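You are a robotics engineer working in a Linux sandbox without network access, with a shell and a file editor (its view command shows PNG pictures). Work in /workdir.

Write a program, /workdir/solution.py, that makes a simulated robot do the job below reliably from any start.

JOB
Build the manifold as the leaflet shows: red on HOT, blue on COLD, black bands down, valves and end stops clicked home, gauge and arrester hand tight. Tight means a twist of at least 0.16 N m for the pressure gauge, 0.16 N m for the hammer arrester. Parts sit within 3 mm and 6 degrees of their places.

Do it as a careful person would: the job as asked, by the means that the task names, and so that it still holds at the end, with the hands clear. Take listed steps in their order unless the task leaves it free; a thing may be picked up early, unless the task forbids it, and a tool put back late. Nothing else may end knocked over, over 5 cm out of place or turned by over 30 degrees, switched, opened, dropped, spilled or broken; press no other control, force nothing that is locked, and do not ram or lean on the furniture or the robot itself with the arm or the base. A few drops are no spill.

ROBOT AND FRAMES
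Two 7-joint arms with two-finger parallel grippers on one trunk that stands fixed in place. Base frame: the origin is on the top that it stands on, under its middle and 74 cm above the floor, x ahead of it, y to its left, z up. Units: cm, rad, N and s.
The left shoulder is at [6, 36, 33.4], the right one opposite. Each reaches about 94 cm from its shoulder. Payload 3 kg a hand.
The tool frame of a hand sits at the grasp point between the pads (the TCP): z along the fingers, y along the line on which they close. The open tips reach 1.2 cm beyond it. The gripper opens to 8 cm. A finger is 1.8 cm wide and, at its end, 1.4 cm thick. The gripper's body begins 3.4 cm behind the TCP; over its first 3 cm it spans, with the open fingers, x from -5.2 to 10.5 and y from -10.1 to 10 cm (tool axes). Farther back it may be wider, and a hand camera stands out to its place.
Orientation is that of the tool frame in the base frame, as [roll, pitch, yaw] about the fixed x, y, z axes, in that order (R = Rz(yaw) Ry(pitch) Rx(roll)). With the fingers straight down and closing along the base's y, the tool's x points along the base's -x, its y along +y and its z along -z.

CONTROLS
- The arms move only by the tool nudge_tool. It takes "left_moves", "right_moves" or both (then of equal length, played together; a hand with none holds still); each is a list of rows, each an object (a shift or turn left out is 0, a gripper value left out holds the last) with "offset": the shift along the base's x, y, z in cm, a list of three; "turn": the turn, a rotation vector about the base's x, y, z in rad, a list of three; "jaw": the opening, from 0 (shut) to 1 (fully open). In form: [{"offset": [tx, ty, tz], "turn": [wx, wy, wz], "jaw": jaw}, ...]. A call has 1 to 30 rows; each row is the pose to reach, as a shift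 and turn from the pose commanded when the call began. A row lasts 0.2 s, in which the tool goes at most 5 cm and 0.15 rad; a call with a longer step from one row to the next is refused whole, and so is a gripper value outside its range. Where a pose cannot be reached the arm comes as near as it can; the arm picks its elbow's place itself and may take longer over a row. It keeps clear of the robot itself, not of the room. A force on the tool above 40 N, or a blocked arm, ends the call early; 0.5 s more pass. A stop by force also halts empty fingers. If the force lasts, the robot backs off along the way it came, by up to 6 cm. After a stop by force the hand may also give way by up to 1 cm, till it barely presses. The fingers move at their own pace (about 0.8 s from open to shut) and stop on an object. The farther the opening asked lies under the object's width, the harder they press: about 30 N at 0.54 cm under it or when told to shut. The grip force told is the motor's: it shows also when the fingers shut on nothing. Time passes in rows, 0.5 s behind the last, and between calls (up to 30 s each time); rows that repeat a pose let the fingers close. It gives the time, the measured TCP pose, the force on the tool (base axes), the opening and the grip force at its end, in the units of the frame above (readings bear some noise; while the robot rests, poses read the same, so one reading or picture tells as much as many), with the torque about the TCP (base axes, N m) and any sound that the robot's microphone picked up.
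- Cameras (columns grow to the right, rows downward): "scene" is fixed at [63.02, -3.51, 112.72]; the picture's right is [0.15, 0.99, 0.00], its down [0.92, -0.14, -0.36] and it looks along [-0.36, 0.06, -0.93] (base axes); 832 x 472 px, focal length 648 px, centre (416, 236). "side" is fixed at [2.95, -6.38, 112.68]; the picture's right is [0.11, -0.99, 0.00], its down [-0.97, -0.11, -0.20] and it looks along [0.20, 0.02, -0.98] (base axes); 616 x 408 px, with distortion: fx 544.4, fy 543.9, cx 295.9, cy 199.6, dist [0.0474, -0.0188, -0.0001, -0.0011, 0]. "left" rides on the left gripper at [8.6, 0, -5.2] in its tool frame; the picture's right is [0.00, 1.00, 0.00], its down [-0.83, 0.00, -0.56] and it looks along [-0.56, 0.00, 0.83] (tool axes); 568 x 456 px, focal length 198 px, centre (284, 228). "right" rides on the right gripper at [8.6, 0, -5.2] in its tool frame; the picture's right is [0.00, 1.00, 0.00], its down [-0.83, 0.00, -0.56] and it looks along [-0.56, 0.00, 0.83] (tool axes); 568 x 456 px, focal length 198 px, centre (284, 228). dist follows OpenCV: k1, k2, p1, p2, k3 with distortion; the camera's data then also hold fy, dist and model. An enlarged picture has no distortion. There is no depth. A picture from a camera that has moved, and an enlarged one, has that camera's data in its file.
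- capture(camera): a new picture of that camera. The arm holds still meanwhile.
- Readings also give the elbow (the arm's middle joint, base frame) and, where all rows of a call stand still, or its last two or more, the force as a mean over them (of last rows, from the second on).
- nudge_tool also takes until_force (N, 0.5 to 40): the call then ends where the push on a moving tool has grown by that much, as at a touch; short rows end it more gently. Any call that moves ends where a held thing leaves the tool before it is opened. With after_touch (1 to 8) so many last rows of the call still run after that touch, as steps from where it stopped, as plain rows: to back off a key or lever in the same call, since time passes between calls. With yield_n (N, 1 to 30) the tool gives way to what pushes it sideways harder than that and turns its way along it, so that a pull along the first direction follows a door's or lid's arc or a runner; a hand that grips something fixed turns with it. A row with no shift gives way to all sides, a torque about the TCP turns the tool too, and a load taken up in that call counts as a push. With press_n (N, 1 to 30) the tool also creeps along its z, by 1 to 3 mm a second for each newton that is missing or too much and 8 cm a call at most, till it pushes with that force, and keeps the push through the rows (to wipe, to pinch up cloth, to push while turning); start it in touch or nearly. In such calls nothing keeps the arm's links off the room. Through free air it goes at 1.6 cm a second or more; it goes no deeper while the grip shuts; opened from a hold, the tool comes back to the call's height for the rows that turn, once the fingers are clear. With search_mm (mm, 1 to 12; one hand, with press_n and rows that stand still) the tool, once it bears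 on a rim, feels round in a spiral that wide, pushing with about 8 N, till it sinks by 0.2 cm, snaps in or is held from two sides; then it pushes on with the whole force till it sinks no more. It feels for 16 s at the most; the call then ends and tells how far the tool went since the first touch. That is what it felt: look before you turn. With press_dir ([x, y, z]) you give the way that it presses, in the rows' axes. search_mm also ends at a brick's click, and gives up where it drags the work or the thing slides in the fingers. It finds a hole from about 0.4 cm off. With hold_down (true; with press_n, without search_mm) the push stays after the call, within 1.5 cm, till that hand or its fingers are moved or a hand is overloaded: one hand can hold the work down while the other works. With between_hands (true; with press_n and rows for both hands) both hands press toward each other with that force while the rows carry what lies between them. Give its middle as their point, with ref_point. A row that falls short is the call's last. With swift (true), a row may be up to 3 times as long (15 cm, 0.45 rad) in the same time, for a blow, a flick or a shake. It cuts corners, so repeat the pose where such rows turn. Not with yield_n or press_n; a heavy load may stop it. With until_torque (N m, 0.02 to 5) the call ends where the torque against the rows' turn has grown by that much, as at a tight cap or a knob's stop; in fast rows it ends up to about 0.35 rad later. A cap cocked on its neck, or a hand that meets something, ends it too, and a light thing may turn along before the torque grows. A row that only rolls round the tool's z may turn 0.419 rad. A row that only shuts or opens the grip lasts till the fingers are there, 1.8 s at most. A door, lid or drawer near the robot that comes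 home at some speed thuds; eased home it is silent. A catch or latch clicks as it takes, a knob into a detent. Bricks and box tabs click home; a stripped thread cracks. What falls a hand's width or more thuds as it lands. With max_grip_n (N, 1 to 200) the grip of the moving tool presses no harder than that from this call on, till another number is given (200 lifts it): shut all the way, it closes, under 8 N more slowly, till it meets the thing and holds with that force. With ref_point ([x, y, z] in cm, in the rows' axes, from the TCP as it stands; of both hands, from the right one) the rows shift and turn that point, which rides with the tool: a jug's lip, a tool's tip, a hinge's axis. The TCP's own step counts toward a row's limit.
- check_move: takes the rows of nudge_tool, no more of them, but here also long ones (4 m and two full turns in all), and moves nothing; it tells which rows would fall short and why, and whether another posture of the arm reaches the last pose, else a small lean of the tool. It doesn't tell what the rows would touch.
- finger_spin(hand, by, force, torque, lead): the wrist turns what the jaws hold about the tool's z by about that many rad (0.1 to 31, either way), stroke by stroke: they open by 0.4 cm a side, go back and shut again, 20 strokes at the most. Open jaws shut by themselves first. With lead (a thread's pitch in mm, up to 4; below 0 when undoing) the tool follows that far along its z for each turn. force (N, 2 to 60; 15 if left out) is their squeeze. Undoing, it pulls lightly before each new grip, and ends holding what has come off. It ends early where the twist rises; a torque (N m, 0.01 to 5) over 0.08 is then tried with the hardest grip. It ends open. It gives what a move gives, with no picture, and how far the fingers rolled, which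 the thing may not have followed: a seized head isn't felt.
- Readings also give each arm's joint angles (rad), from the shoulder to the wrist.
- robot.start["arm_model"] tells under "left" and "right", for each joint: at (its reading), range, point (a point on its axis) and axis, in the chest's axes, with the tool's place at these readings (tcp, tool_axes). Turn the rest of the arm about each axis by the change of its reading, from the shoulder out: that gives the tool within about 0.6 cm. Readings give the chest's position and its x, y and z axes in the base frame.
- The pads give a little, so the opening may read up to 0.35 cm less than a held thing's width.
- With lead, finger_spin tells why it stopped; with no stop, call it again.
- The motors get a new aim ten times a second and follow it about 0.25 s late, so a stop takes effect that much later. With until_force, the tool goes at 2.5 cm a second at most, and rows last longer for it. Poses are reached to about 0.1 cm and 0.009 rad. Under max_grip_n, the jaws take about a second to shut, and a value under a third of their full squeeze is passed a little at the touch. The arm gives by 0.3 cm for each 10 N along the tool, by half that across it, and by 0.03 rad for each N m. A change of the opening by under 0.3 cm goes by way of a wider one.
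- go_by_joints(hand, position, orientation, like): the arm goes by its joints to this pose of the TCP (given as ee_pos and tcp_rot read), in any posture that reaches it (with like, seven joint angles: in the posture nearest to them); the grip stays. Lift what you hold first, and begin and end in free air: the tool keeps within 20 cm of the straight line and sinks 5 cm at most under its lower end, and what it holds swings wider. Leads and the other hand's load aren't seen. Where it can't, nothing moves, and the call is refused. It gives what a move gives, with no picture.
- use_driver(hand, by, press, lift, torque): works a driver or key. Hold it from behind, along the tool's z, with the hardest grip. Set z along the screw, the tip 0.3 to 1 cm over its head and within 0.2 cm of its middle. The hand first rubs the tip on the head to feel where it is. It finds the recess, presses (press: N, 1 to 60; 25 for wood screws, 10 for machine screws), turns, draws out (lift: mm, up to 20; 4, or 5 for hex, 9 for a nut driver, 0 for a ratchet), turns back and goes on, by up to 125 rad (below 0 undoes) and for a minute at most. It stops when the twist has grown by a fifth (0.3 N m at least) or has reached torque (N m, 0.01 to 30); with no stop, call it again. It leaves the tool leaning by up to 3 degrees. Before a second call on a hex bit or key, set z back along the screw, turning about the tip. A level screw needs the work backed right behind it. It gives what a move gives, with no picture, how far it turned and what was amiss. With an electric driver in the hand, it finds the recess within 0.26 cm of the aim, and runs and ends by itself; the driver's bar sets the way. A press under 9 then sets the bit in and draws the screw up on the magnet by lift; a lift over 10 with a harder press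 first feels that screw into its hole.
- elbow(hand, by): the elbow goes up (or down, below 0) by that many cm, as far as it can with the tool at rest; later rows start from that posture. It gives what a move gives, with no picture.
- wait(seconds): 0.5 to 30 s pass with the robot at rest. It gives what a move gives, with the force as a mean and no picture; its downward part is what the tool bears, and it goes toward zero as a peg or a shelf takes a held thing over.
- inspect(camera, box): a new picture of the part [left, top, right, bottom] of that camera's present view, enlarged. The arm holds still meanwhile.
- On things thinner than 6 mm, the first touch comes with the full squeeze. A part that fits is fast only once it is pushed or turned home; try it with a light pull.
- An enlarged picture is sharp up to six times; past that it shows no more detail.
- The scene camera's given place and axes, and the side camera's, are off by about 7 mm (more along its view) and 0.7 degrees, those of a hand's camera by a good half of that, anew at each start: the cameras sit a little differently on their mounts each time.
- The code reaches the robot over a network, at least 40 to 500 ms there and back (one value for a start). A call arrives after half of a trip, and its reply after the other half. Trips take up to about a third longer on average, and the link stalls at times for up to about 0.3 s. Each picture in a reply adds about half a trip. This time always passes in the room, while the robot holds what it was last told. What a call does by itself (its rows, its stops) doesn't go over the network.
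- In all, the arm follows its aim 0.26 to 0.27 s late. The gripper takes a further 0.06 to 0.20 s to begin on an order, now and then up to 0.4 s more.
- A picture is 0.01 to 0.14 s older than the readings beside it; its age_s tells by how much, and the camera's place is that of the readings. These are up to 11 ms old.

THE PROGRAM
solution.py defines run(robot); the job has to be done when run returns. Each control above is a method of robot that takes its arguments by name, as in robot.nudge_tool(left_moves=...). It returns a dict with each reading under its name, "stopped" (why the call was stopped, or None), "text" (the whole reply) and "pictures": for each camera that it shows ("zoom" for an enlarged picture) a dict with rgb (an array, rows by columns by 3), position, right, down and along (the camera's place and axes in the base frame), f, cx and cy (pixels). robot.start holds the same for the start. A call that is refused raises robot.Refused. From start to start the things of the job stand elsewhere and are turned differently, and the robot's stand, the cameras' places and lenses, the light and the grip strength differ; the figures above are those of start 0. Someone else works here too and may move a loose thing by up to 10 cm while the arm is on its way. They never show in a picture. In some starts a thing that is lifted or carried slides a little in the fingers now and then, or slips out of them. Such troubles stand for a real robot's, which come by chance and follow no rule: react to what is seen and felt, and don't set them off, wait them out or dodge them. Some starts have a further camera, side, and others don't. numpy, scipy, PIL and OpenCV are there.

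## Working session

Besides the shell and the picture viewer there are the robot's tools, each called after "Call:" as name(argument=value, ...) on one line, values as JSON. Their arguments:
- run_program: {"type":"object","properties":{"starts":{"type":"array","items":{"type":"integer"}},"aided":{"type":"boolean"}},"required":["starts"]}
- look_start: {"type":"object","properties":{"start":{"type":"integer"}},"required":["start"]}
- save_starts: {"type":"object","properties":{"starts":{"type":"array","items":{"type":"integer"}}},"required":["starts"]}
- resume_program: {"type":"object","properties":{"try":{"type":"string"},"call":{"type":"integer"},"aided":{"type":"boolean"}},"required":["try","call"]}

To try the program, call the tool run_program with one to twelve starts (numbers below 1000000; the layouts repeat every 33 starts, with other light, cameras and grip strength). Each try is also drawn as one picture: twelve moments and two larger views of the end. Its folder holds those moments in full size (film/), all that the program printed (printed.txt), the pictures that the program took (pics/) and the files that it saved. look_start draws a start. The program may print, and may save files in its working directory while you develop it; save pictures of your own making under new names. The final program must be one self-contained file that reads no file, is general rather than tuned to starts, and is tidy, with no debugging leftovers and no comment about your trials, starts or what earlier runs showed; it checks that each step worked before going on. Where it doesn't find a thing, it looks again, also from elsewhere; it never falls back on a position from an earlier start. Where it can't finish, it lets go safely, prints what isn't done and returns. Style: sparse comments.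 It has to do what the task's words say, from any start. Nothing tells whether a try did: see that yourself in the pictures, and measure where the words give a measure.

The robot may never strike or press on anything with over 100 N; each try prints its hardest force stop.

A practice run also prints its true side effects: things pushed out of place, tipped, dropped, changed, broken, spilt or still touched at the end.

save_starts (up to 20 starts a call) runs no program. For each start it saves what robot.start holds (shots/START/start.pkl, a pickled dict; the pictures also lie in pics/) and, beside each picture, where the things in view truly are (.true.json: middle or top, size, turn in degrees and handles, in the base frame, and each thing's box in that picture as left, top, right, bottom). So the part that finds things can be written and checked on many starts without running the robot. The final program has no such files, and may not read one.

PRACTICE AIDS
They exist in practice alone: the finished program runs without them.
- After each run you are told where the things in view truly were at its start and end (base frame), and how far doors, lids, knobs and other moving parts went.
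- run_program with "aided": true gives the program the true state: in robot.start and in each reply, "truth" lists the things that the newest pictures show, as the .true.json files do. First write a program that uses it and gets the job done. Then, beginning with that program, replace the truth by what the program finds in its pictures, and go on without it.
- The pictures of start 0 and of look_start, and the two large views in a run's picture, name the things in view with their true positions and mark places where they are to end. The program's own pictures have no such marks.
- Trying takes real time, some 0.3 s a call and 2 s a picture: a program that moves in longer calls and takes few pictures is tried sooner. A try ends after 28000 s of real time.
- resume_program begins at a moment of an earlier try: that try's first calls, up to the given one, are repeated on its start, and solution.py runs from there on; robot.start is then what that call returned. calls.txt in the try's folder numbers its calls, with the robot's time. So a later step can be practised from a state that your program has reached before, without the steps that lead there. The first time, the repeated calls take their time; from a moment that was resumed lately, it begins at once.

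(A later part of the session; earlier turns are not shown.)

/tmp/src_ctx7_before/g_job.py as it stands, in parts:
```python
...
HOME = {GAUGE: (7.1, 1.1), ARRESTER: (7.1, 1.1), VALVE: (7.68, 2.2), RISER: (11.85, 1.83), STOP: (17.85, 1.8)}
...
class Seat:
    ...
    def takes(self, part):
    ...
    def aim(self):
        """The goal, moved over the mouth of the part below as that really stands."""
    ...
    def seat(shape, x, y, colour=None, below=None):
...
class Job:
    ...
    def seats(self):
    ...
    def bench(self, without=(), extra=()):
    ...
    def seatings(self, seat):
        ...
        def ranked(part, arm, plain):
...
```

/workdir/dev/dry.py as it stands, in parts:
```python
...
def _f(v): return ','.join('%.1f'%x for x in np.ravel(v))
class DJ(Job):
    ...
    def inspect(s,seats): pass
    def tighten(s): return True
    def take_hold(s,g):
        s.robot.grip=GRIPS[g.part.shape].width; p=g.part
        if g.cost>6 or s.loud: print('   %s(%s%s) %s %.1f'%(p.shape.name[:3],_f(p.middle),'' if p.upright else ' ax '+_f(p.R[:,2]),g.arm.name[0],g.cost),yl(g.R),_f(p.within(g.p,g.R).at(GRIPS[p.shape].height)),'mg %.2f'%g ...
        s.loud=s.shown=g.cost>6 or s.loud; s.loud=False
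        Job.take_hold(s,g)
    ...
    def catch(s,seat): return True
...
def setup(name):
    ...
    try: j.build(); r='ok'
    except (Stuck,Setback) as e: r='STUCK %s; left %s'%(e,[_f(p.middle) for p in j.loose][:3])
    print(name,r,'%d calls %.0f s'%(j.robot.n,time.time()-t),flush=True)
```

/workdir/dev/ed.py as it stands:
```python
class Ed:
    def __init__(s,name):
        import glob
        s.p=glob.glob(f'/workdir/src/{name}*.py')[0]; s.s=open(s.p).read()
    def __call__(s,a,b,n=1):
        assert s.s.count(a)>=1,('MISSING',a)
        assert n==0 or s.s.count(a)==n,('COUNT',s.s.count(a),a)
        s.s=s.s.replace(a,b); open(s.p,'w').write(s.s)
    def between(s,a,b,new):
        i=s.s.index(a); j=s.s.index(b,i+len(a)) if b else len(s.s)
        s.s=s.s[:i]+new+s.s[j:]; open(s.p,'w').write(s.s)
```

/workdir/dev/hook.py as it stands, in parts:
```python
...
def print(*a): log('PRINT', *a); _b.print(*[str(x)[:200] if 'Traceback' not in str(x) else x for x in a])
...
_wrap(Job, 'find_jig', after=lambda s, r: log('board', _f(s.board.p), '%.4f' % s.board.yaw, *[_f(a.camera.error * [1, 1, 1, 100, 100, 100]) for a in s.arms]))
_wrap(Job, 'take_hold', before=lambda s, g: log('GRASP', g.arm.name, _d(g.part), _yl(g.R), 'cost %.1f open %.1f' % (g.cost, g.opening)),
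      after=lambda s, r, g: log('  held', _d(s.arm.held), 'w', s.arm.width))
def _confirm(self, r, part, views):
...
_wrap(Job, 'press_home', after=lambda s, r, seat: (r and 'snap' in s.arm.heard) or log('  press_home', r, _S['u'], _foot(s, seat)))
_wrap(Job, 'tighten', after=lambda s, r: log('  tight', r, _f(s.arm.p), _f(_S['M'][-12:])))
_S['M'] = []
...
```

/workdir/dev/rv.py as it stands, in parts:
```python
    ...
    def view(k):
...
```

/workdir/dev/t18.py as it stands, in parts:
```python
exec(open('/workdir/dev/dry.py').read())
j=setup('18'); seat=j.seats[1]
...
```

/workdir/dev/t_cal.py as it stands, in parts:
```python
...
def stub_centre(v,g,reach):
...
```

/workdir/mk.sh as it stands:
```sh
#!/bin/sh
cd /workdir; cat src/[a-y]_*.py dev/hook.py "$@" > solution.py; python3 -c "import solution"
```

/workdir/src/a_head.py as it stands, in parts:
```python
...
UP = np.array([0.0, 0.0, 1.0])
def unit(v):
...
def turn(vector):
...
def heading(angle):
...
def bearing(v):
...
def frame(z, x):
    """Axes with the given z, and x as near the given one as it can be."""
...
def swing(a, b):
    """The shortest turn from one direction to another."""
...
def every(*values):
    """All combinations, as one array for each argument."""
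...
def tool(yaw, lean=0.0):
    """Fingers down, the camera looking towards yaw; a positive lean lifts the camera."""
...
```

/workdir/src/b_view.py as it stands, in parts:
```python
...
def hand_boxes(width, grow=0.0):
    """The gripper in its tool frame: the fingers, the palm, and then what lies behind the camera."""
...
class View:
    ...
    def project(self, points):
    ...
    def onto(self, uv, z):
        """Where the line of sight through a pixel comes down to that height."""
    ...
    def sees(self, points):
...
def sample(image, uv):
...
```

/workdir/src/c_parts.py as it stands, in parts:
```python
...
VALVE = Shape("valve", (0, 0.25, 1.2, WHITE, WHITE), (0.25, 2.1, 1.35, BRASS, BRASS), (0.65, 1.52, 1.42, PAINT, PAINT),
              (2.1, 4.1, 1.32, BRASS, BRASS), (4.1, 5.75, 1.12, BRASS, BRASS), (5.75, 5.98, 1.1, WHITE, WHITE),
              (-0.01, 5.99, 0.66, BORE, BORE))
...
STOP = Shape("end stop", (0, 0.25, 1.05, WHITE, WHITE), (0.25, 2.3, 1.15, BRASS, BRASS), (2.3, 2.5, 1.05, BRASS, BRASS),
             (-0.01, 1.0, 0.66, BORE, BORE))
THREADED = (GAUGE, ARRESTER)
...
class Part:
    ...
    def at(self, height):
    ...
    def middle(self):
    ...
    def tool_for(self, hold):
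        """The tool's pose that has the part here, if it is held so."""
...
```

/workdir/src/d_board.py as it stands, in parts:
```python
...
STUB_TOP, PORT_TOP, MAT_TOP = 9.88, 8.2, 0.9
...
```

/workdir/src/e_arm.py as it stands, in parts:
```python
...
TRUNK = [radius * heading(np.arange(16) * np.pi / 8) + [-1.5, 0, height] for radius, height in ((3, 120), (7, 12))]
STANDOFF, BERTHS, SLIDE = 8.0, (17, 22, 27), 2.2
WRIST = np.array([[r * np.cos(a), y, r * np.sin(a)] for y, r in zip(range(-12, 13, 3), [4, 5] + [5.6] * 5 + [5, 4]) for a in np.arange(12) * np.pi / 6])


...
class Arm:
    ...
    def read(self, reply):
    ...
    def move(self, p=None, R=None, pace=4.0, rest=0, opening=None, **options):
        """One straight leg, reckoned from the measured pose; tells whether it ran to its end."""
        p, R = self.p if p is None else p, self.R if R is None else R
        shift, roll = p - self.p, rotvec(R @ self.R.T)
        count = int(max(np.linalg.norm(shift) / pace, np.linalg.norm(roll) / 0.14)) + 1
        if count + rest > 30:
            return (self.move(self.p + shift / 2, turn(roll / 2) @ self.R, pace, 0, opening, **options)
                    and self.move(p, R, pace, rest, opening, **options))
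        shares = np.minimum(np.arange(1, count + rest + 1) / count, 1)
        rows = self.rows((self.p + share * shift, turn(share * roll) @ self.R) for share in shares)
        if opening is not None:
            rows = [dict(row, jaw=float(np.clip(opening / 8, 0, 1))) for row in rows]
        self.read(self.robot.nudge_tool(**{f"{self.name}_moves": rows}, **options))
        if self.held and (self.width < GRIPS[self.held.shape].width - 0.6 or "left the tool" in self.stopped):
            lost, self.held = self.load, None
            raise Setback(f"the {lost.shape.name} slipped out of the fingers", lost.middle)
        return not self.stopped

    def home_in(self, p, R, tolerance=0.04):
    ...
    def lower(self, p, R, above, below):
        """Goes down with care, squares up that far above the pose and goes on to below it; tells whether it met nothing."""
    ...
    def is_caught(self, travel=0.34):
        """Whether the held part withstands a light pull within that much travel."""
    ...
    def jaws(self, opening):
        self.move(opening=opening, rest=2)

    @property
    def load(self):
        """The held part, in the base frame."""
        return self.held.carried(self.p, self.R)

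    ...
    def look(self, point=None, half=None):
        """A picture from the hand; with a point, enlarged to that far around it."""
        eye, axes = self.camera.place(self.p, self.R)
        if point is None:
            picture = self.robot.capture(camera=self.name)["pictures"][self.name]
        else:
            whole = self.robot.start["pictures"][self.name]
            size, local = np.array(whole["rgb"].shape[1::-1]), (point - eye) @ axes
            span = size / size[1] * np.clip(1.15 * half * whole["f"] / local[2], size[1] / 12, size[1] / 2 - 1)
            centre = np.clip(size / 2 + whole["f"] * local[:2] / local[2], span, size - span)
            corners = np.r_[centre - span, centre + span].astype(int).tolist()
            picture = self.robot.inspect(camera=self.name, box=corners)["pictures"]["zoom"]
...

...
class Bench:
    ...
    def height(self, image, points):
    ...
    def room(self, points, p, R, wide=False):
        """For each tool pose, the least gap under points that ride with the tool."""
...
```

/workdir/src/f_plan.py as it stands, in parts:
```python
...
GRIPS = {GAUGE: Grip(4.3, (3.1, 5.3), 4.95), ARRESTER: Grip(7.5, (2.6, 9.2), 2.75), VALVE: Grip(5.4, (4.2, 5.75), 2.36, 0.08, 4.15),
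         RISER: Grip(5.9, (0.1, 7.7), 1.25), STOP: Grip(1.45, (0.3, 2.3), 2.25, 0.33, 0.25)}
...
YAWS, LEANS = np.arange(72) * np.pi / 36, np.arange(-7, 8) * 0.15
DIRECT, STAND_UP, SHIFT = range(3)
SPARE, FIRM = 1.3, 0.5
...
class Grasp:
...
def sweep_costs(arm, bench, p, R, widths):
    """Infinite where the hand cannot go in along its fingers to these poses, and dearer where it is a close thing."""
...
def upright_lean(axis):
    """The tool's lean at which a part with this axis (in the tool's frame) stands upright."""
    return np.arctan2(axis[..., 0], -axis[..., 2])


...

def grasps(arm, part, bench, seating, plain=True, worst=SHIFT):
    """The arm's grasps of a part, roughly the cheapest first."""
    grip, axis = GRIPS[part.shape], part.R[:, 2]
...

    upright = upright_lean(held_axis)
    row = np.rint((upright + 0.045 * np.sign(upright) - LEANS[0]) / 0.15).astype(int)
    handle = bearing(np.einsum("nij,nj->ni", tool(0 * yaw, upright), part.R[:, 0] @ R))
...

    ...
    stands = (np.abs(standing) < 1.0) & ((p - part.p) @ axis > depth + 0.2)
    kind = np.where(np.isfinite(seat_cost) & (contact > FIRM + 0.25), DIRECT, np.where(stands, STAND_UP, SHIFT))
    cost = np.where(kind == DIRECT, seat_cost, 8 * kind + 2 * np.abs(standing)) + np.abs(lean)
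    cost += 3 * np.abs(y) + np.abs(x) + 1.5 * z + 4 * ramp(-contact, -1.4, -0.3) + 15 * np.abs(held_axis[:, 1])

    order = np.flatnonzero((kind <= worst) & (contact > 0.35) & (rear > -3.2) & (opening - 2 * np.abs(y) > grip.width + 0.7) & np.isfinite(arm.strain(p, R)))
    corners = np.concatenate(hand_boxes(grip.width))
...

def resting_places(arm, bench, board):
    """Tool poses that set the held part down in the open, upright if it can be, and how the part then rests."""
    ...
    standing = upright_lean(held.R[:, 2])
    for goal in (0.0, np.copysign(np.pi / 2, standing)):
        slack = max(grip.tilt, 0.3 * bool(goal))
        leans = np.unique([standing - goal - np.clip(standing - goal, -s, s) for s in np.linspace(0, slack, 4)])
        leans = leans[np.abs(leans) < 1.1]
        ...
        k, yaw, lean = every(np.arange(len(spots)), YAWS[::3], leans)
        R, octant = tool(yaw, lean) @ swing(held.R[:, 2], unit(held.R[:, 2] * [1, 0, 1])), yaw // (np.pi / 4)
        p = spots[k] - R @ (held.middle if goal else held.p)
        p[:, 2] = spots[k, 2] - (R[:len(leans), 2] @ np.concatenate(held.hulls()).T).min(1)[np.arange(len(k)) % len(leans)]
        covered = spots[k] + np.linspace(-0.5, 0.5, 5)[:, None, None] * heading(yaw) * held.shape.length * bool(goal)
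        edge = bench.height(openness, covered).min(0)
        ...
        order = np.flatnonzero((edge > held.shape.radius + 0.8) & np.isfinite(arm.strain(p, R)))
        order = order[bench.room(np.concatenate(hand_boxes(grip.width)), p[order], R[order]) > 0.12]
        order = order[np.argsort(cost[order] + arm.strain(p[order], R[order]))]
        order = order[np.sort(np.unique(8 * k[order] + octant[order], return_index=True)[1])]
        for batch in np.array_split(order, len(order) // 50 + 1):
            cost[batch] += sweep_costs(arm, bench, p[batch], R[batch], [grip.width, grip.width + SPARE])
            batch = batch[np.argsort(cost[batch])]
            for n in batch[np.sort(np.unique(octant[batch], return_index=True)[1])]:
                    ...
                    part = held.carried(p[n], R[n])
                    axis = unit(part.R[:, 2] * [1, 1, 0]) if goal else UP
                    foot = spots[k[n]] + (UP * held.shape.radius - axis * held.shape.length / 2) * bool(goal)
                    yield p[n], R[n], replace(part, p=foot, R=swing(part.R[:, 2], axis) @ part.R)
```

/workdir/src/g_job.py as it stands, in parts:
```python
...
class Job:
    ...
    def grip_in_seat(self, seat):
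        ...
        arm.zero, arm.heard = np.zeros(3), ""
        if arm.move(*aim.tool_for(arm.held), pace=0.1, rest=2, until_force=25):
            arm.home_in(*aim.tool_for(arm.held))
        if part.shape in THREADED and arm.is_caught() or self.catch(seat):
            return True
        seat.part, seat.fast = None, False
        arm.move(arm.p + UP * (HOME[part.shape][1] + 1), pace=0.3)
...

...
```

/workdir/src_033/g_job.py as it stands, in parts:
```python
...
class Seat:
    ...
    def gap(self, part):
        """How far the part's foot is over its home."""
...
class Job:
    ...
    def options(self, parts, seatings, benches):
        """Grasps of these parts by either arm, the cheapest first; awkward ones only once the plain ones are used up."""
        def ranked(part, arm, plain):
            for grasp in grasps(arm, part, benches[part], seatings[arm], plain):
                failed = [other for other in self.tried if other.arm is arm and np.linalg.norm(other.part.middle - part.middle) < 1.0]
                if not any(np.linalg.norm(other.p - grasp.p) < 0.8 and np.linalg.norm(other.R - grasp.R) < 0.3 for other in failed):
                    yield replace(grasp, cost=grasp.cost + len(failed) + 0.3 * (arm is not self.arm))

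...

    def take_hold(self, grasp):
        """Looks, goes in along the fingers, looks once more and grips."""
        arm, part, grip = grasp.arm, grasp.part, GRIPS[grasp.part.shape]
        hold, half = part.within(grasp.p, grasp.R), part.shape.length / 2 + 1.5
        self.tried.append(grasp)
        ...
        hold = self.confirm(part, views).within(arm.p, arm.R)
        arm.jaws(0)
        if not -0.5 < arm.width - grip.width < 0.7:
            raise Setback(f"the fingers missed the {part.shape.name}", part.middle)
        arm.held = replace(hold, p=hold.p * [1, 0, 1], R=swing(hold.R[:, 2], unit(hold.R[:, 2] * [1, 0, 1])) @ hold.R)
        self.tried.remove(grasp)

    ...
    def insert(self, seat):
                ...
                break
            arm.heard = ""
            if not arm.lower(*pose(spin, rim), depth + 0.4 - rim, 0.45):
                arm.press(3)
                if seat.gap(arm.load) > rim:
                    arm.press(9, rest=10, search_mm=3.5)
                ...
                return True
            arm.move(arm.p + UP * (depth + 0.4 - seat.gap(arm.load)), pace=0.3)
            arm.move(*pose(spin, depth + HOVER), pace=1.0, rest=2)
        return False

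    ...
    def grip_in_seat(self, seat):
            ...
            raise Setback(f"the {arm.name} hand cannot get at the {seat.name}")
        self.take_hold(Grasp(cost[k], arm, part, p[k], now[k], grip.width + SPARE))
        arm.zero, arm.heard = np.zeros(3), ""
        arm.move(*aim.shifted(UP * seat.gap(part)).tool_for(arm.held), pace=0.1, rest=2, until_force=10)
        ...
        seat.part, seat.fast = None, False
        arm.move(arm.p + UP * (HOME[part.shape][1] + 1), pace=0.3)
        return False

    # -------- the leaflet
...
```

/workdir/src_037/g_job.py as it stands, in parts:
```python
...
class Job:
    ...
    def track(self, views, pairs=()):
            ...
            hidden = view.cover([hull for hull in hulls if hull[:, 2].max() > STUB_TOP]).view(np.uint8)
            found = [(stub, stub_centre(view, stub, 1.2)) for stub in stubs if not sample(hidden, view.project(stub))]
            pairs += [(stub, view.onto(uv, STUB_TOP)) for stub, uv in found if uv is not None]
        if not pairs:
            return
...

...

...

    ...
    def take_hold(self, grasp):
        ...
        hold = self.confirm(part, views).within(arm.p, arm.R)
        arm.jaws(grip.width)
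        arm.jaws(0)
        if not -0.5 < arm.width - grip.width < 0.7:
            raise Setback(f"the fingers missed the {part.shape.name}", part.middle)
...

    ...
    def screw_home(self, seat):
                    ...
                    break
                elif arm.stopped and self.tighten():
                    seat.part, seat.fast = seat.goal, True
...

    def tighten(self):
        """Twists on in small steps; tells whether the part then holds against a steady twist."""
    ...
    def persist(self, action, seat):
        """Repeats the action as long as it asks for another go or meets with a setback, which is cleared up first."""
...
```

```bash
cd /workdir; python3 - <<'E'
exec(open('/workdir/dev/ed.py').read())
e=Ed('e_')
e('''STANDOFF, BERTHS, SLIDE = 8.0, (17, 22, 27), 2.2
''','''STANDOFF, BERTHS, SLIDE = 8.0, (17, 22, 27), 2.2
GENTLE, FULL = 13, 200  # a part in its thread chatters in a hard grip
''')
e('''self.width < GRIPS[self.held.shape].width - 0.6''','''self.width < span(self.held) - 0.6''')
e('''        self.move(opening=opening, rest=2)

''','''        self.move(opening=opening, rest=2)

    def squeeze(self, force):
        self.move(opening=0, rest=2, max_grip_n=force)

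''')
e('''            span = size / size[1] * np.clip(1.15 * half * whole["f"] / local[2], size[1] / 12, size[1] / 2 - 1)
            centre = np.clip(size / 2 + whole["f"] * local[:2] / local[2], span, size - span)
            corners = np.r_[centre - span, centre + span].astype(int).tolist()''','''            reach = size / size[1] * np.clip(1.15 * half * whole["f"] / local[2], size[1] / 12, size[1] / 2 - 1)
            centre = np.clip(size / 2 + whole["f"] * local[:2] / local[2], reach, size - reach)
            corners = np.r_[centre - reach, centre + reach].astype(int).tolist()''')

e=Ed('f_')
e('''    return np.arctan2(axis[..., 0], -axis[..., 2])
''','''    return np.arctan2(np.copysign(np.hypot(axis[..., 0], axis[..., 1]), axis[..., 0]), -axis[..., 2])


def endwise(hold):
    return abs(hold.R[1, 2]) > 0.7


def span(hold):
    """How far apart the pads stand on a part that lies so in the tool's frame."""
    return hold.shape.length if endwise(hold) else GRIPS[hold.shape].width


def squared(hold):
    """The part as the closing pads set it: midway between them and square to them."""
    axis = unit(hold.R[:, 2] * ([0, 1, 0] if endwise(hold) else [1, 0, 1]))
    return replace(hold, p=hold.middle * [1, 0, 1] - axis * hold.shape.length / 2, R=swing(hold.R[:, 2], axis) @ hold.R)
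''')
e('''    upright = upright_lean(held_axis)
''','''    upright = upright_lean(held_axis * [1, 0, 1])
''')
e('''DIRECT, STAND_UP, SHIFT = range(3)''','''DIRECT, STAND_UP, LAY_DOWN, SHIFT = range(4)''')
e('''def grasps(arm, part, bench, seating, plain=True, worst=SHIFT):''','''def grasps(arm, part, bench, seating, plain=True):''')
e('''    kind = np.where(np.isfinite(seat_cost) & (contact > FIRM + 0.25), DIRECT, np.where(stands, STAND_UP, SHIFT))
''','''    direct, lies = np.isfinite(seat_cost) & (contact > FIRM + 0.25), (-2.3 < upright) & (upright < 2.75)
    kind = np.select([direct, stands, lies], [DIRECT, STAND_UP, LAY_DOWN], SHIFT)
''')
e('''(kind <= worst) & (contact > 0.35)''','''(contact > 0.35)''')
e('''def resting_places(arm, bench, board):''','''def end_grasps(arm, part, bench):
    """Grasps of a lying part by its two ends, to move one that no finger fits beside."""
    length = part.shape.length
    if abs(part.R[2, 2]) > 0.4 or length + SPARE > 8:
        return
    side, skew, lean, x, z = every([-np.pi / 2, np.pi / 2], [0, -0.15, 0.15], LEANS, np.arange(-3, 4) * 0.3, np.arange(5) / 3)
    R = tool(bearing(part.R[:, 2]) + side + skew, lean)
    p = part.middle - x[:, None] * R[:, :, 0] - z[:, None] * R[:, :, 2]
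    cost = 8 * SHIFT + np.abs(lean) + 3 * np.hypot(x, z) + 15 * np.abs(skew) + sweep_costs(arm, bench, p, R, [length, length + SPARE])
    for k in np.argsort(cost)[:np.isfinite(cost).sum()]:
        yield Grasp(cost[k], arm, part, p[k], R[k], length + SPARE)


def resting_places(arm, bench, board):''')
e('''    for goal in (0.0, np.copysign(np.pi / 2, standing)):
        slack = max(grip.tilt, 0.3 * bool(goal))
''','''    for share in (0, 0.5, 1):
        goal, anchor, lying = np.copysign(share * np.pi, standing), share * held.shape.length, share == 0.5
        slack = max(grip.tilt, 0.3 * lying)
''')
e('''tool(yaw, lean) @ swing(held.R[:, 2], unit(held.R[:, 2] * [1, 0, 1])), yaw''','''tool(yaw, lean) @ squared(held).R @ held.R.T, yaw''')
e('''R @ (held.middle if goal else held.p)''','''R @ held.at(anchor)''')
e('''* heading(yaw) * held.shape.length * bool(goal)''','''* (R @ held.R[:, 2]) * held.shape.length * lying''')
e('''        order = order[bench.room(np.concatenate(hand_boxes(grip.width)), p[order], R[order]) > 0.12]
        order = order[np.argsort(cost''','''        order = order[bench.room(np.concatenate(hand_boxes(span(held))), p[order], R[order]) > 0.12]
        order = order[np.argsort(cost''')
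e('''[grip.width, grip.width + SPARE])
            batch''','''[span(held), span(held) + SPARE])
            batch''')
e('''                    axis = unit(part.R[:, 2] * [1, 1, 0]) if goal else UP
                    foot = spots[k[n]] + (UP * held.shape.radius - axis * held.shape.length / 2) * bool(goal)
''','''                    axis = unit(part.R[:, 2] * ([1, 1, 0] if lying else UP))
                    foot = spots[k[n]] + UP * held.shape.radius * lying - axis * anchor
''')

e=Ed('g_')
e('''            found = [(stub, stub_centre(view, stub, 1.2)) for stub in stubs if not sample(hidden, view.project(stub))]
            pairs += [(stub, view.onto(uv, STUB_TOP)) for stub, uv in found if uv is not None]
''','''            shown = [stub for stub in stubs if view.sees(stub) and not sample(hidden, view.project(stub))]
            for reach in (1.2, 3.0):
                found = [(stub, view.onto(uv, STUB_TOP)) for stub in shown if (uv := stub_centre(view, stub, reach)) is not None]
                if found:
                    break
            pairs += found
''')
e('''        def ranked(part, arm, plain):
            for grasp in grasps(arm, part, benches[part], seatings[arm], plain):
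''','''        def ranked(part, arm, plain):
            by_the_ends = () if plain else end_grasps(arm, part, benches[part])
            for grasp in merge(grasps(arm, part, benches[part], seatings[arm], plain), by_the_ends, key=lambda grasp: grasp.cost):
''')
e('''    def take_hold(self, grasp):
        """Looks, goes in along the fingers, looks once more and grips."""
        arm, part, grip = grasp.arm, grasp.part, GRIPS[grasp.part.shape]
''','''    def take_hold(self, grasp, force=FULL):
        """Looks, goes in along the fingers, looks once more and grips."""
        arm, part = grasp.arm, grasp.part
''')
e('''        arm.jaws(grip.width)
        arm.jaws(0)
        if not -0.5 < arm.width - grip.width < 0.7:''','''        arm.jaws(span(hold))
        arm.squeeze(force)
        if not -0.5 < arm.width - span(hold) < 0.7:''')
e('''replace(hold, p=hold.p * [1, 0, 1], R=swing(hold.R[:, 2], unit(hold.R[:, 2] * [1, 0, 1])) @ hold.R)''','''squared(hold)''')
e('''            arm.heard = ""
            if not arm.lower(''','''            arm.heard = ""
            if shape in THREADED:
                arm.squeeze(GENTLE)
            if not arm.lower(''')
e('''            arm.move(arm.p + UP * (depth + 0.4 - seat.gap(arm.load)), pace=0.3)
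            arm.move(*pose''','''            arm.move(arm.p + UP * (depth + 0.4 - seat.gap(arm.load)), pace=0.3)
            arm.squeeze(FULL)
            arm.move(*pose''')
e('''arm.stopped and self.tighten():''','''arm.stopped and self.tighten(90 / span(hold)):''')
e('''    def tighten(self):''','''    def tighten(self, force):''')
e('''        arm.jaws(0)
        while len(twists)''','''        arm.squeeze(force)
        while len(twists)''')
e('''now[k], grip.width + SPARE))
''','''now[k], grip.width + SPARE), GENTLE if part.shape in THREADED else FULL)
''')
e('''        if arm.move(*aim.tool_for(arm.held), pace=0.1, rest=2, until_force=25):
            arm.home_in(*aim.tool_for(arm.held))
        if part.shape in THREADED and arm.is_caught() or self.catch(seat):
            return True
''','''        if part.shape in THREADED and arm.is_caught():
            return True
        if arm.move(*aim.tool_for(arm.held), pace=0.1, rest=2, until_force=25):
            arm.home_in(*aim.tool_for(arm.held))
        if self.catch(seat):
            return True
''')
e('''        arm.move(arm.p + UP * (HOME[part.shape][1] + 1), pace=0.3)
        return False''','''        arm.move(arm.p + UP * (HOME[part.shape][1] + 1), pace=0.3)
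        arm.squeeze(FULL)
        return False''')
E
grep -n "span\b" src/*.py | grep -v "span(" ; grep -n "worst" src/*.py dev/*.py | head; grep -n "def sees" -A12 src/b_view.py; sed -i 's/def tighten(s): return True/def tighten(s,f): return True/; s/def take_hold(s,g):/def take_hold(s,g,*a):/; s/s.robot.grip=GRIPS\[g.part.shape\].width/s.robot.grip=span(g.part.within(g.p,g.R))/' dev/dry.py; sed -i "s/before=lambda s, g: log('GRASP'/before=lambda s, g, *a: log('GRASP'/; s/after=lambda s, r, g: log('  held'/after=lambda s, r, g, *a: log('  held'/; s/_wrap(Job, 'tighten', after=lambda s, r:/_wrap(Job, 'tighten', before=lambda s, f: log('  spun', _f(s.arm.p)), after=lambda s, r, f:/" dev/hook.py; ./mk.sh
```

```text
src/c_parts.py:348:    step, span = 0.5 * pixel, int(max(4, 0.2 / pixel))
src/c_parts.py:349:    offsets = step * np.arange(-int(reach / step) - span - 2, int(reach / step) + span + 3)
src/c_parts.py:354:    change = (says[:, 2 * span:] - 2 * says[:, span:-span] + says[:, :-2 * span]) / span
src/c_parts.py:355:    slope = np.linalg.norm(np.diff(ndi.gaussian_filter1d(np.sqrt(pixels + 12), 1.5, axis=1), axis=1), axis=-1)[:, span:1 - span]
src/c_parts.py:356:    middles = offsets[span:-span] + step / 2
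84:    def sees(self, points):
85-        return self.shows(self.project(points))
86-
87-    def cells(self, uv):
88-        return uv[..., 0].astype(int).clip(0, self.rgb.shape[1] - 1), uv[..., 1].astype(int).clip(0, self.rgb.shape[0] - 1)
89-
90-    def shows(self, uv):
91-        """Inside the picture and clear of the hand itself."""
92-        u, v = self.cells(uv)
93-        return (u > 0) & (v > 0) & (u < self.rgb.shape[1] - 1) & (v < self.rgb.shape[0] - 1) & ~self.blind[v, u]
94-
95-    def cover(self, hulls):
96-        mask = np.zeros(self.rgb.shape[:2], np.uint8)
```

```bash
cd /workdir; sed -i 's/\bspan(/breadth(/g' src/e_arm.py src/f_plan.py src/g_job.py dev/dry.py; ./mk.sh
cat > dev/drop.py <<'E'
import sys; argv=sys.argv; sys.argv=['x']
exec(open('/workdir/dev/dry.py').read())
import io,contextlib
RUNS=['048_start%d'%s for s in (331,334,335,337,338,339,340,341,345,347,352)]+['047_start%d'%s for s in (89,87,33,36,39,45,47,52,51,61,46,53)]
def case(seed):
    rg=np.random.default_rng(seed); name=RUNS[rg.integers(len(RUNS))]; j=setup(name)
    k=rg.choice([0,1,1,*range(2,8),*range(2,8),9,12,*range(14,20),*range(14,20)]); seats=j.seats
    for s in seats[:k]:
        c=[p for p in j.loose if s.takes(p)]; j.loose.remove(c[rg.integers(len(c))]); s.part,s.fast=s.goal,True
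    seat=seats[k]; c=[p for p in j.loose if seat.takes(p)]; part=c[rg.integers(len(c))]
    for p in c: j.loose.remove(p)
    for s in seats[k+1:]:
        if s.takes(part): seat.part,seat.fast=seat.goal,True; seat=s
    bench=j.bench(); sh=part.shape
    def place(xy,ang,mode):
        lv=bench.height(j.ground.bare,xy)
        if mode==0: ax=heading(ang); q=replace(part,p=np.r_[xy[:2],lv+sh.radius]-ax*sh.length/2,R=frame(ax,turn(ax*roll)@UP))
        else: q=replace(part,p=np.r_[xy[:2],lv+sh.length*(mode<0)],R=frame(UP*mode,heading(ang)))
        pts=np.concatenate([q.at(z)+r*heading(np.arange(12)*np.pi/6)@q.R.T for lo,hi,r in sh.stack[:,:3] for z in (lo,(lo+hi)/2,hi)])
        ok=(pts[:,2]+.02>bench.height(bench.bare,pts)).all() and lv<1 and q.middle[1]>j.board.p[1]-40.5 and all(np.linalg.norm((q.middle-a.shoulder)[:2])>11 for a in j.arms)
        return q if ok else None
    while True:
        mode=rg.choice([0,0,0,1,-1]) if sh in (STOP,VALVE) else 0; roll=rg.uniform(-1.5,1.5)
        ang=rg.integers(4)*np.pi/2+rg.normal(0,.15) if rg.random()<.4 else rg.uniform(0,6.28)
        xy=part.middle+rg.normal(0,3,3); q=place(xy,ang,mode)
        if q: break
    for _ in range(int(rg.exponential(6)/.1) if mode==0 else 0):
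        xy=xy+.1*heading(ang+np.pi/2); n=place(xy,ang,mode)
        if not n: break
        q=n
    j.loose.append(q); return name,j,seat,q
if argv[0].endswith('drop.py'):
  for seed in (range(int(argv[1]),int(argv[2])) if len(argv)==3 else map(int,argv[1].split(','))):
    name,j,seat,q=case(seed); t=time.time(); out=io.StringIO(); j.loud=True
    with contextlib.redirect_stdout(out):
        try: j.persist(j.fit,seat); r='ok'
        except (Stuck,Setback) as e: r='STUCK %s'%e
    o=out.getvalue()
    print(seed,name[9:],q.shape.name[:3],_f(q.middle-j.board.p),'ax',_f(q.R[:,2]),r,'puts',o.count('put'),'%.0fs'%(time.time()-t),flush=True)
    if len(argv)==2: print(o)
E
(OMP_NUM_THREADS=1 timeout 420 python3 dev/drop.py 0 100 > v/d0.txt 2>&1 &); OMP_NUM_THREADS=1 timeout 420 python3 dev/drop.py 100 200 > v/d1.txt 2>&1; sleep 2; cat v/d0.txt v/d1.txt
```

```text
0 51 end 15.5,-5.4,2.1 ax 0.0,0.0,1.0 ok puts 0 1s
1 352 val -4.9,36.3,3.9 ax -0.0,-0.0,-1.0 STUCK no valve is in sight and in reach puts 0 1s
2 51 val -15.5,38.1,2.3 ax 0.4,0.9,0.0 ok puts 2 4s
3 52 arr 2.6,41.3,2.3 ax 0.3,1.0,0.0 ok puts 1 3s
4 45 end -3.3,-33.2,2.1 ax -0.0,-0.0,-1.0 ok puts 1 3s
5 39 end 8.6,-23.4,2.1 ax -0.0,-0.0,-1.0 ok puts 2 6s
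6 352 ris 0.8,-40.4,1.5 ax -1.0,-0.2,0.0 ok puts 1 4s
7 46 end -11.9,-22.9,2.1 ax -0.0,-0.0,-1.0 ok puts 1 3s
8 45 val -0.5,22.1,3.9 ax -0.0,-0.0,-1.0 STUCK no valve is in sight and in reach puts 0 2s
9 347 end -7.6,-26.8,2.1 ax -0.0,-0.0,-1.0 ok puts 1 3s
10 47 end -24.0,-13.2,1.3 ax -0.0,-0.0,-1.0 ok puts 1 5s
11 337 val -12.4,40.7,2.3 ax 0.1,1.0,0.0 STUCK no valve is in sight and in reach puts 0 2s
12 36 val -12.5,26.2,2.3 ax 1.0,-0.1,0.0 ok puts 1 4s
13 61 end -11.2,-28.2,2.1 ax 0.0,0.0,1.0 ok puts 0 1s
14 337 end -2.7,-35.9,2.1 ax 0.0,0.0,1.0 ok puts 0 1s
15 46 end -6.3,-15.3,2.0 ax 0.2,-1.0,0.0 ok puts 0 1s
16 87 ris 13.1,-14.9,1.5 ax -1.0,0.2,0.0 STUCK no riser is in sight and in reach puts 0 6s
17 47 end -15.5,-30.1,2.0 ax 1.0,0.2,0.0 ok puts 0 1s
18 61 val -0.6,43.4,3.9 ax -0.0,-0.0,-1.0 STUCK no valve is in sight and in reach puts 0 2s
19 33 val -10.9,36.8,2.3 ax 1.0,0.1,0.0 ok puts 1 2s
20 61 val -11.9,25.7,2.3 ax -1.0,0.1,0.0 ok puts 2 5s
21 340 end -21.0,-17.1,1.1 ax 0.3,0.9,0.0 ok puts 1 2s
22 47 val 1.9,30.3,3.9 ax -0.0,-0.0,-1.0 STUCK no valve is in sight and in reach puts 0 2s
23 331 end -5.7,-28.0,2.0 ax -0.9,0.5,0.0 ok puts 1 2s
24 345 val -7.2,37.5,2.3 ax -0.9,-0.4,0.0 STUCK no valve is in sight and in reach puts 0 2s
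25 89 val 1.5,29.4,2.3 ax 1.0,0.1,0.0 ok puts 1 5s
26 51 val -5.4,34.0,2.3 ax -0.7,-0.7,0.0 ok puts 2 4s
27 331 end -7.1,-31.5,2.1 ax -0.0,-0.0,-1.0 ok puts 1 3s
28 39 end 8.6,-26.4,2.0 ax -0.0,1.0,0.0 ok puts 1 2s
29 46 arr 19.8,39.9,1.4 ax -0.1,1.0,0.0 ok puts 1 3s
30 335 val 1.0,42.0,2.3 ax 0.7,-0.7,0.0 ok puts 1 2s
31 87 end -2.6,-17.3,2.1 ax 0.0,0.0,1.0 ok puts 0 1s
32 61 val 6.3,47.7,2.3 ax 1.0,-0.2,0.0 ok puts 2 5s
33 61 val -8.8,28.4,3.9 ax -0.0,-0.0,-1.0 STUCK no valve is in sight and in reach puts 0 1s
34 334 gau 18.2,33.7,3.4 ax 0.8,-0.5,0.0 ok puts 1 5s
35 335 val -2.1,40.4,2.3 ax -0.3,-1.0,0.0 ok puts 2 5s
36 345 val -7.4,40.3,2.3 ax -1.0,-0.1,0.0 STUCK no valve is in sight and in reach puts 0 2s
37 337 end 2.0,-13.9,2.0 ax 1.0,-0.2,0.0 ok puts 1 2s
38 339 val -3.9,22.2,2.3 ax -1.0,-0.1,0.0 ok puts 2 5s
39 53 val -9.7,29.6,2.3 ax 0.6,0.8,0.0 ok puts 1 2s
40 87 end -6.2,-23.3,2.0 ax 0.8,0.6,0.0 ok puts 1 2s
41 39 end -3.2,-17.0,2.1 ax 0.0,0.0,1.0 ok puts 0 1s
42 335 end -1.2,-25.7,2.1 ax 0.0,0.0,1.0 ok puts 0 1s
43 89 end -0.6,-26.4,2.1 ax -0.0,-0.0,-1.0 ok puts 1 2s
44 39 val -16.3,45.2,2.3 ax 0.5,0.9,0.0 STUCK no valve is in sight and in reach puts 0 2s
45 46 ris 8.7,-23.5,1.5 ax 0.1,1.0,0.0 STUCK no riser is in sight and in reach puts 0 3s
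46 89 end 0.1,-19.3,2.1 ax -0.0,-0.0,-1.0 ok puts 2 18s
47 335 end -8.1,-24.0,2.1 ax -0.0,-0.0,-1.0 ok puts 2 6s
48 335 val 0.7,26.3,3.9 ax 0.0,0.0,1.0 ok puts 0 1s
49 331 val 11.4,43.9,2.3 ax -0.7,-0.7,0.0 ok puts 2 5s
50 47 end -23.5,-26.5,1.1 ax -1.0,0.0,0.0 ok puts 1 2s
51 345 end -0.4,-23.3,2.1 ax 0.0,0.0,1.0 ok puts 0 1s
52 53 end -4.5,-23.0,2.1 ax -0.0,-0.0,-1.0 ok puts 1 3s
53 47 gau 6.1,29.9,3.4 ax -0.8,-0.6,0.0 ok puts 1 5s
54 341 val -8.6,26.1,2.3 ax -1.0,0.1,0.0 ok puts 2 4s
55 53 end -0.8,-34.2,2.0 ax -1.0,-0.3,0.0 ok puts 1 2s
56 345 end 0.1,-13.7,2.0 ax 1.0,-0.1,0.0 ok puts 1 2s
57 334 end -11.4,-25.8,2.0 ax 1.0,-0.1,0.0 ok puts 0 1s
58 89 val -11.3,30.3,3.9 ax 0.0,0.0,1.0 ok puts 0 1s
59 52 end -1.1,-14.1,2.0 ax 0.8,0.6,0.0 STUCK no end stop is in sight and in reach puts 0 3s
60 338 val 2.1,46.6,2.3 ax 0.7,-0.8,0.0 ok puts 1 4s
61 347 val -2.4,46.8,2.3 ax 1.0,-0.0,0.0 ok puts 1 3s
62 352 end -5.8,-21.1,2.0 ax 1.0,-0.2,0.0 ok puts 0 1s
63 352 ris 9.4,-27.1,1.5 ax 0.1,-1.0,0.0 STUCK no riser is in sight and in reach puts 0 3s
64 89 end -17.3,-30.4,1.1 ax 0.2,-1.0,0.0 ok puts 1 2s
65 338 arr 6.7,36.4,2.3 ax 0.2,-1.0,0.0 ok puts 0 1s
66 46 end -3.8,-24.6,2.1 ax -0.0,-0.0,-1.0 ok puts 1 3s
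67 52 val -9.8,22.2,2.3 ax -0.9,0.4,0.0 ok puts 2 4s
68 89 val -10.7,27.1,3.9 ax -0.0,-0.0,-1.0 STUCK no valve is in sight and in reach puts 0 1s
69 334 ris -3.5,-26.0,1.5 ax 0.3,1.0,0.0 ok puts 1 5s
70 36 val 1.1,24.5,2.3 ax -1.0,0.3,0.0 ok puts 2 7s
71 46 val -12.6,29.9,2.3 ax -1.0,-0.1,0.0 ok puts 2 4s
72 46 end -4.8,-30.4,2.0 ax -1.0,-0.1,0.0 ok puts 1 2s
73 52 val -8.5,31.8,3.9 ax -0.0,-0.0,-1.0 STUCK no valve is in sight and in reach puts 0 1s
74 338 end 6.2,-14.8,2.0 ax 0.2,-1.0,0.0 ok puts 1 3s
75 39 val -7.2,36.7,3.9 ax 0.0,0.0,1.0 ok puts 0 1s
76 33 end -11.4,-19.6,2.0 ax 0.2,1.0,0.0 ok puts 1 2s
77 334 end 18.1,-15.1,2.0 ax 0.1,-1.0,0.0 ok puts 1 4s
100 47 end -15.9,-13.5,2.0 ax 0.4,0.9,0.0 ok puts 1 3s
101 341 end 9.3,-22.7,2.1 ax -0.0,-0.0,-1.0 ok puts 2 8s
102 352 val -9.3,41.3,2.3 ax -1.0,0.2,0.0 STUCK no valve is in sight and in reach puts 0 2s
103 87 val -2.7,28.7,3.9 ax 0.0,0.0,1.0 ok puts 0 1s
104 45 end 1.2,-23.2,2.0 ax 0.4,-0.9,0.0 ok puts 1 2s
105 340 end 3.1,-36.9,2.1 ax 0.0,0.0,1.0 ok puts 0 1s
106 87 end -18.7,-24.8,1.1 ax -0.2,-1.0,0.0 ok puts 1 2s
107 335 end -0.0,-21.8,2.0 ax 0.1,1.0,0.0 ok puts 1 2s
108 331 end -4.0,-23.7,2.0 ax -0.7,-0.7,0.0 ok puts 1 2s
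109 87 ris 2.4,-32.9,1.5 ax 0.3,-1.0,0.0 ok puts 1 5s
110 33 end -3.8,-16.6,2.0 ax -1.0,-0.2,0.0 ok puts 1 2s
111 352 val 0.3,28.8,3.9 ax 0.0,0.0,1.0 ok puts 0 1s
112 338 val -11.4,41.0,3.9 ax -0.0,-0.0,-1.0 STUCK no valve is in sight and in reach puts 0 1s
113 340 arr 17.9,41.9,2.3 ax 0.4,-0.9,0.0 ok puts 0 1s
114 337 end -3.8,-23.3,2.0 ax -0.0,1.0,0.0 ok puts 1 2s
115 36 end -19.2,-38.6,1.3 ax -0.0,-0.0,-1.0 ok puts 1 5s
116 339 val -6.9,37.6,2.3 ax -0.8,-0.6,0.0 STUCK no valve is in sight and in reach puts 0 2s
117 337 end -7.2,-25.9,2.1 ax 0.0,0.0,1.0 ok puts 0 1s
118 345 end -14.6,-28.5,2.0 ax 0.9,0.4,0.0 ok puts 0 0s
119 347 end -26.9,-16.3,1.1 ax 0.7,0.8,0.0 ok puts 0 1s
120 341 end -14.6,-17.0,2.0 ax -0.6,-0.8,0.0 ok puts 1 2s
121 340 end -1.7,-22.0,2.0 ax -0.2,-1.0,0.0 ok puts 0 1s
122 51 end -17.5,-21.4,1.1 ax -1.0,-0.0,0.0 ok puts 1 2s
123 331 end 16.1,-21.3,2.1 ax -0.0,-0.0,-1.0 ok puts 2 8s
124 61 end -17.8,-40.4,1.1 ax -1.0,-0.0,0.0 ok puts 1 2s
125 352 end 18.2,-36.4,2.0 ax -0.0,-1.0,0.0 ok puts 0 0s
126 340 gau 15.3,25.3,3.4 ax 0.3,-0.9,0.0 ok puts 2 5s
127 89 arr 24.2,43.7,1.4 ax -0.3,-1.0,0.0 ok puts 0 1s
128 45 end -1.8,-31.9,2.0 ax -1.0,0.2,0.0 ok puts 1 3s
129 87 val -0.0,38.6,3.9 ax 0.0,0.0,1.0 ok puts 0 1s
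130 45 val -1.9,35.3,2.3 ax 1.0,0.1,0.0 ok puts 1 3s
131 352 end 27.8,-30.4,1.1 ax 0.3,-1.0,0.0 ok puts 0 0s
132 51 val -4.7,38.9,3.9 ax 0.0,0.0,1.0 ok puts 0 1s
133 87 end -17.3,-31.2,1.1 ax -0.1,-1.0,0.0 ok puts 1 2s
134 52 end -4.1,-17.0,2.1 ax 0.0,0.0,1.0 ok puts 0 1s
135 352 ris 9.6,-36.1,1.5 ax 1.0,0.1,0.0 ok puts 1 4s
136 53 val -4.9,46.2,2.3 ax 1.0,-0.0,0.0 STUCK no valve is in sight and in reach puts 0 2s
137 89 end -13.4,-40.4,2.0 ax -1.0,-0.3,0.0 ok puts 0 1s
138 36 ris 15.5,-16.8,1.5 ax 0.0,1.0,0.0 STUCK no riser is in sight and in reach puts 0 5s
139 352 val -2.2,27.9,2.3 ax 0.9,0.5,0.0 ok puts 1 2s
140 36 end -7.7,-24.2,2.0 ax -1.0,-0.2,0.0 ok puts 1 3s
141 345 end 13.3,-14.3,2.0 ax 1.0,-0.3,0.0 ok puts 1 2s
142 331 gau 11.3,25.5,3.4 ax 1.0,-0.2,0.0 ok puts 1 3s
143 46 val -2.9,23.2,3.9 ax 0.0,0.0,1.0 ok puts 0 1s
144 341 end -14.0,-35.5,2.1 ax -0.0,-0.0,-1.0 ok puts 1 3s
145 87 end -13.3,-21.4,2.1 ax 0.0,0.0,1.0 ok puts 0 1s
146 61 end -18.8,-38.9,1.2 ax 0.0,0.0,1.0 ok puts 0 1s
147 334 end -1.3,-29.1,2.1 ax 0.0,0.0,1.0 ok puts 0 1s
148 335 end -9.6,-32.9,2.0 ax -0.6,-0.8,0.0 ok puts 1 2s
149 341 arr 16.4,38.6,2.3 ax 0.6,-0.8,0.0 ok puts 0 1s
150 87 gau 11.0,22.5,3.4 ax -0.5,0.9,0.0 ok puts 0 1s
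151 45 val -2.5,34.1,2.3 ax 1.0,0.0,0.0 ok puts 1 3s
152 39 val -4.8,26.4,2.3 ax 0.2,-1.0,0.0 ok puts 2 5s
153 45 end -6.9,-31.9,2.0 ax 0.1,1.0,0.0 ok puts 0 1s
154 340 ris 15.4,-18.1,1.5 ax -0.2,1.0,0.0 STUCK no riser is in sight and in reach puts 0 5s
155 335 val -9.7,39.2,2.3 ax 0.2,-1.0,0.0 STUCK no valve is in sight and in reach puts 0 2s
156 53 val 0.8,45.5,3.9 ax 0.0,0.0,1.0 ok puts 0 1s
157 331 val -7.0,31.3,2.3 ax 1.0,0.2,0.0 ok puts 1 2s
158 347 end -6.4,-15.8,2.1 ax -0.0,-0.0,-1.0 ok puts 1 3s
159 61 end -14.8,-22.4,2.0 ax 0.5,0.8,0.0 ok puts 1 2s
160 334 ris 16.1,-26.1,1.5 ax 0.2,1.0,0.0 STUCK no riser is in sight and in reach puts 0 4s
161 53 val -8.3,36.6,2.3 ax -0.0,1.0,0.0 ok puts 2 4s
162 87 arr 24.2,41.5,1.4 ax 0.4,-0.9,0.0 ok puts 0 1s
163 352 end 14.6,-14.0,2.0 ax 0.2,-1.0,0.0 ok puts 1 2s
164 87 arr 17.5,36.3,2.3 ax 0.1,-1.0,0.0 ok puts 0 1s
165 33 val -7.0,25.9,2.3 ax -0.3,-1.0,0.0 STUCK no valve is in sight and in reach puts 0 1s
166 46 end -10.0,-25.1,2.1 ax -0.0,-0.0,-1.0 ok puts 1 3s
167 47 val 5.4,41.1,3.9 ax 0.0,0.0,1.0 ok puts 0 1s
168 345 val -12.6,19.8,2.3 ax 0.1,-1.0,0.0 ok puts 2 4s
169 61 val -13.5,21.3,2.3 ax -1.0,0.1,0.0 ok puts 2 5s
170 52 end 8.5,-30.2,2.1 ax 0.0,0.0,1.0 ok puts 0 1s
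171 52 arr 12.7,38.8,2.3 ax -0.1,1.0,0.0 ok puts 0 1s
172 341 val -4.4,38.3,2.3 ax -0.7,0.7,0.0 STUCK no valve is in sight and in reach puts 0 2s
173 51 arr 33.4,40.0,1.4 ax -0.2,-1.0,0.0 ok puts 1 4s
174 345 end -7.0,-29.2,2.0 ax 1.0,0.3,0.0 ok puts 0 1s
175 47 ris -3.3,-27.8,1.5 ax 0.7,0.7,0.0 ok puts 1 5s
176 339 end -10.9,-23.9,2.1 ax -0.0,-0.0,-1.0 ok puts 1 3s
177 39 val 1.7,34.3,2.3 ax -1.0,-0.1,0.0 ok puts 2 5s
178 87 end -6.1,-23.0,2.1 ax 0.0,0.0,1.0 ok puts 0 1s
179 53 end -10.4,-37.6,2.0 ax -0.9,0.4,0.0 ok puts 1 2s
180 339 ris 2.0,-25.7,1.5 ax -0.1,-1.0,0.0 STUCK no riser is in sight and in reach puts 0 3s
181 45 end -6.4,-19.4,2.0 ax 1.0,-0.2,0.0 ok puts 0 1s
182 52 val -4.7,41.7,2.3 ax -0.3,1.0,0.0 STUCK no valve is in sight and in reach puts 0 2s
183 53 end -6.0,-24.4,2.0 ax 0.9,-0.5,0.0 ok puts 0 1s
184 345 gau 13.3,26.0,3.4 ax 1.0,0.0,0.0 ok puts 1 3s
185 340 val -11.3,36.6,2.3 ax 0.0,-1.0,0.0 ok puts 1 3s
186 331 ris -1.6,-35.5,1.5 ax -0.8,0.6,0.0 ok puts 1 4s
187 33 val -6.5,34.1,2.3 ax -0.4,-0.9,0.0 ok puts 2 4s
188 347 arr 18.0,32.8,2.3 ax -0.8,-0.6,0.0 ok puts 0 1s
189 347 val -10.4,31.2,3.9 ax 0.0,0.0,1.0 ok puts 0 1s
190 340 ris 20.8,-40.4,0.6 ax -0.8,-0.7,0.0 ok puts 0 1s
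191 335 end -10.0,-33.0,2.1 ax 0.0,0.0,1.0 ok puts 0 1s
192 52 end -1.7,-14.8,2.0 ax 0.0,1.0,0.0 ok puts 1 3s
193 36 val -2.4,35.6,2.3 ax -1.0,0.1,0.0 ok puts 2 7s
194 46 end -3.4,-36.5,2.0 ax -0.9,0.5,0.0 ok puts 1 2s
195 340 gau 17.8,23.0,3.4 ax -0.6,-0.8,0.0 ok puts 1 3s
196 339 end -1.3,-35.6,2.0 ax -1.0,0.1,0.0 ok puts 1 2s
197 46 end -7.2,-16.5,2.1 ax -0.0,-0.0,-1.0 ok puts 1 3s
198 347 end -10.4,-17.0,2.1 ax -0.0,-0.0,-1.0 ok puts 1 3s
199 347 end 1.5,-27.5,2.0 ax 1.0,-0.2,0.0 ok puts 1 2s
```

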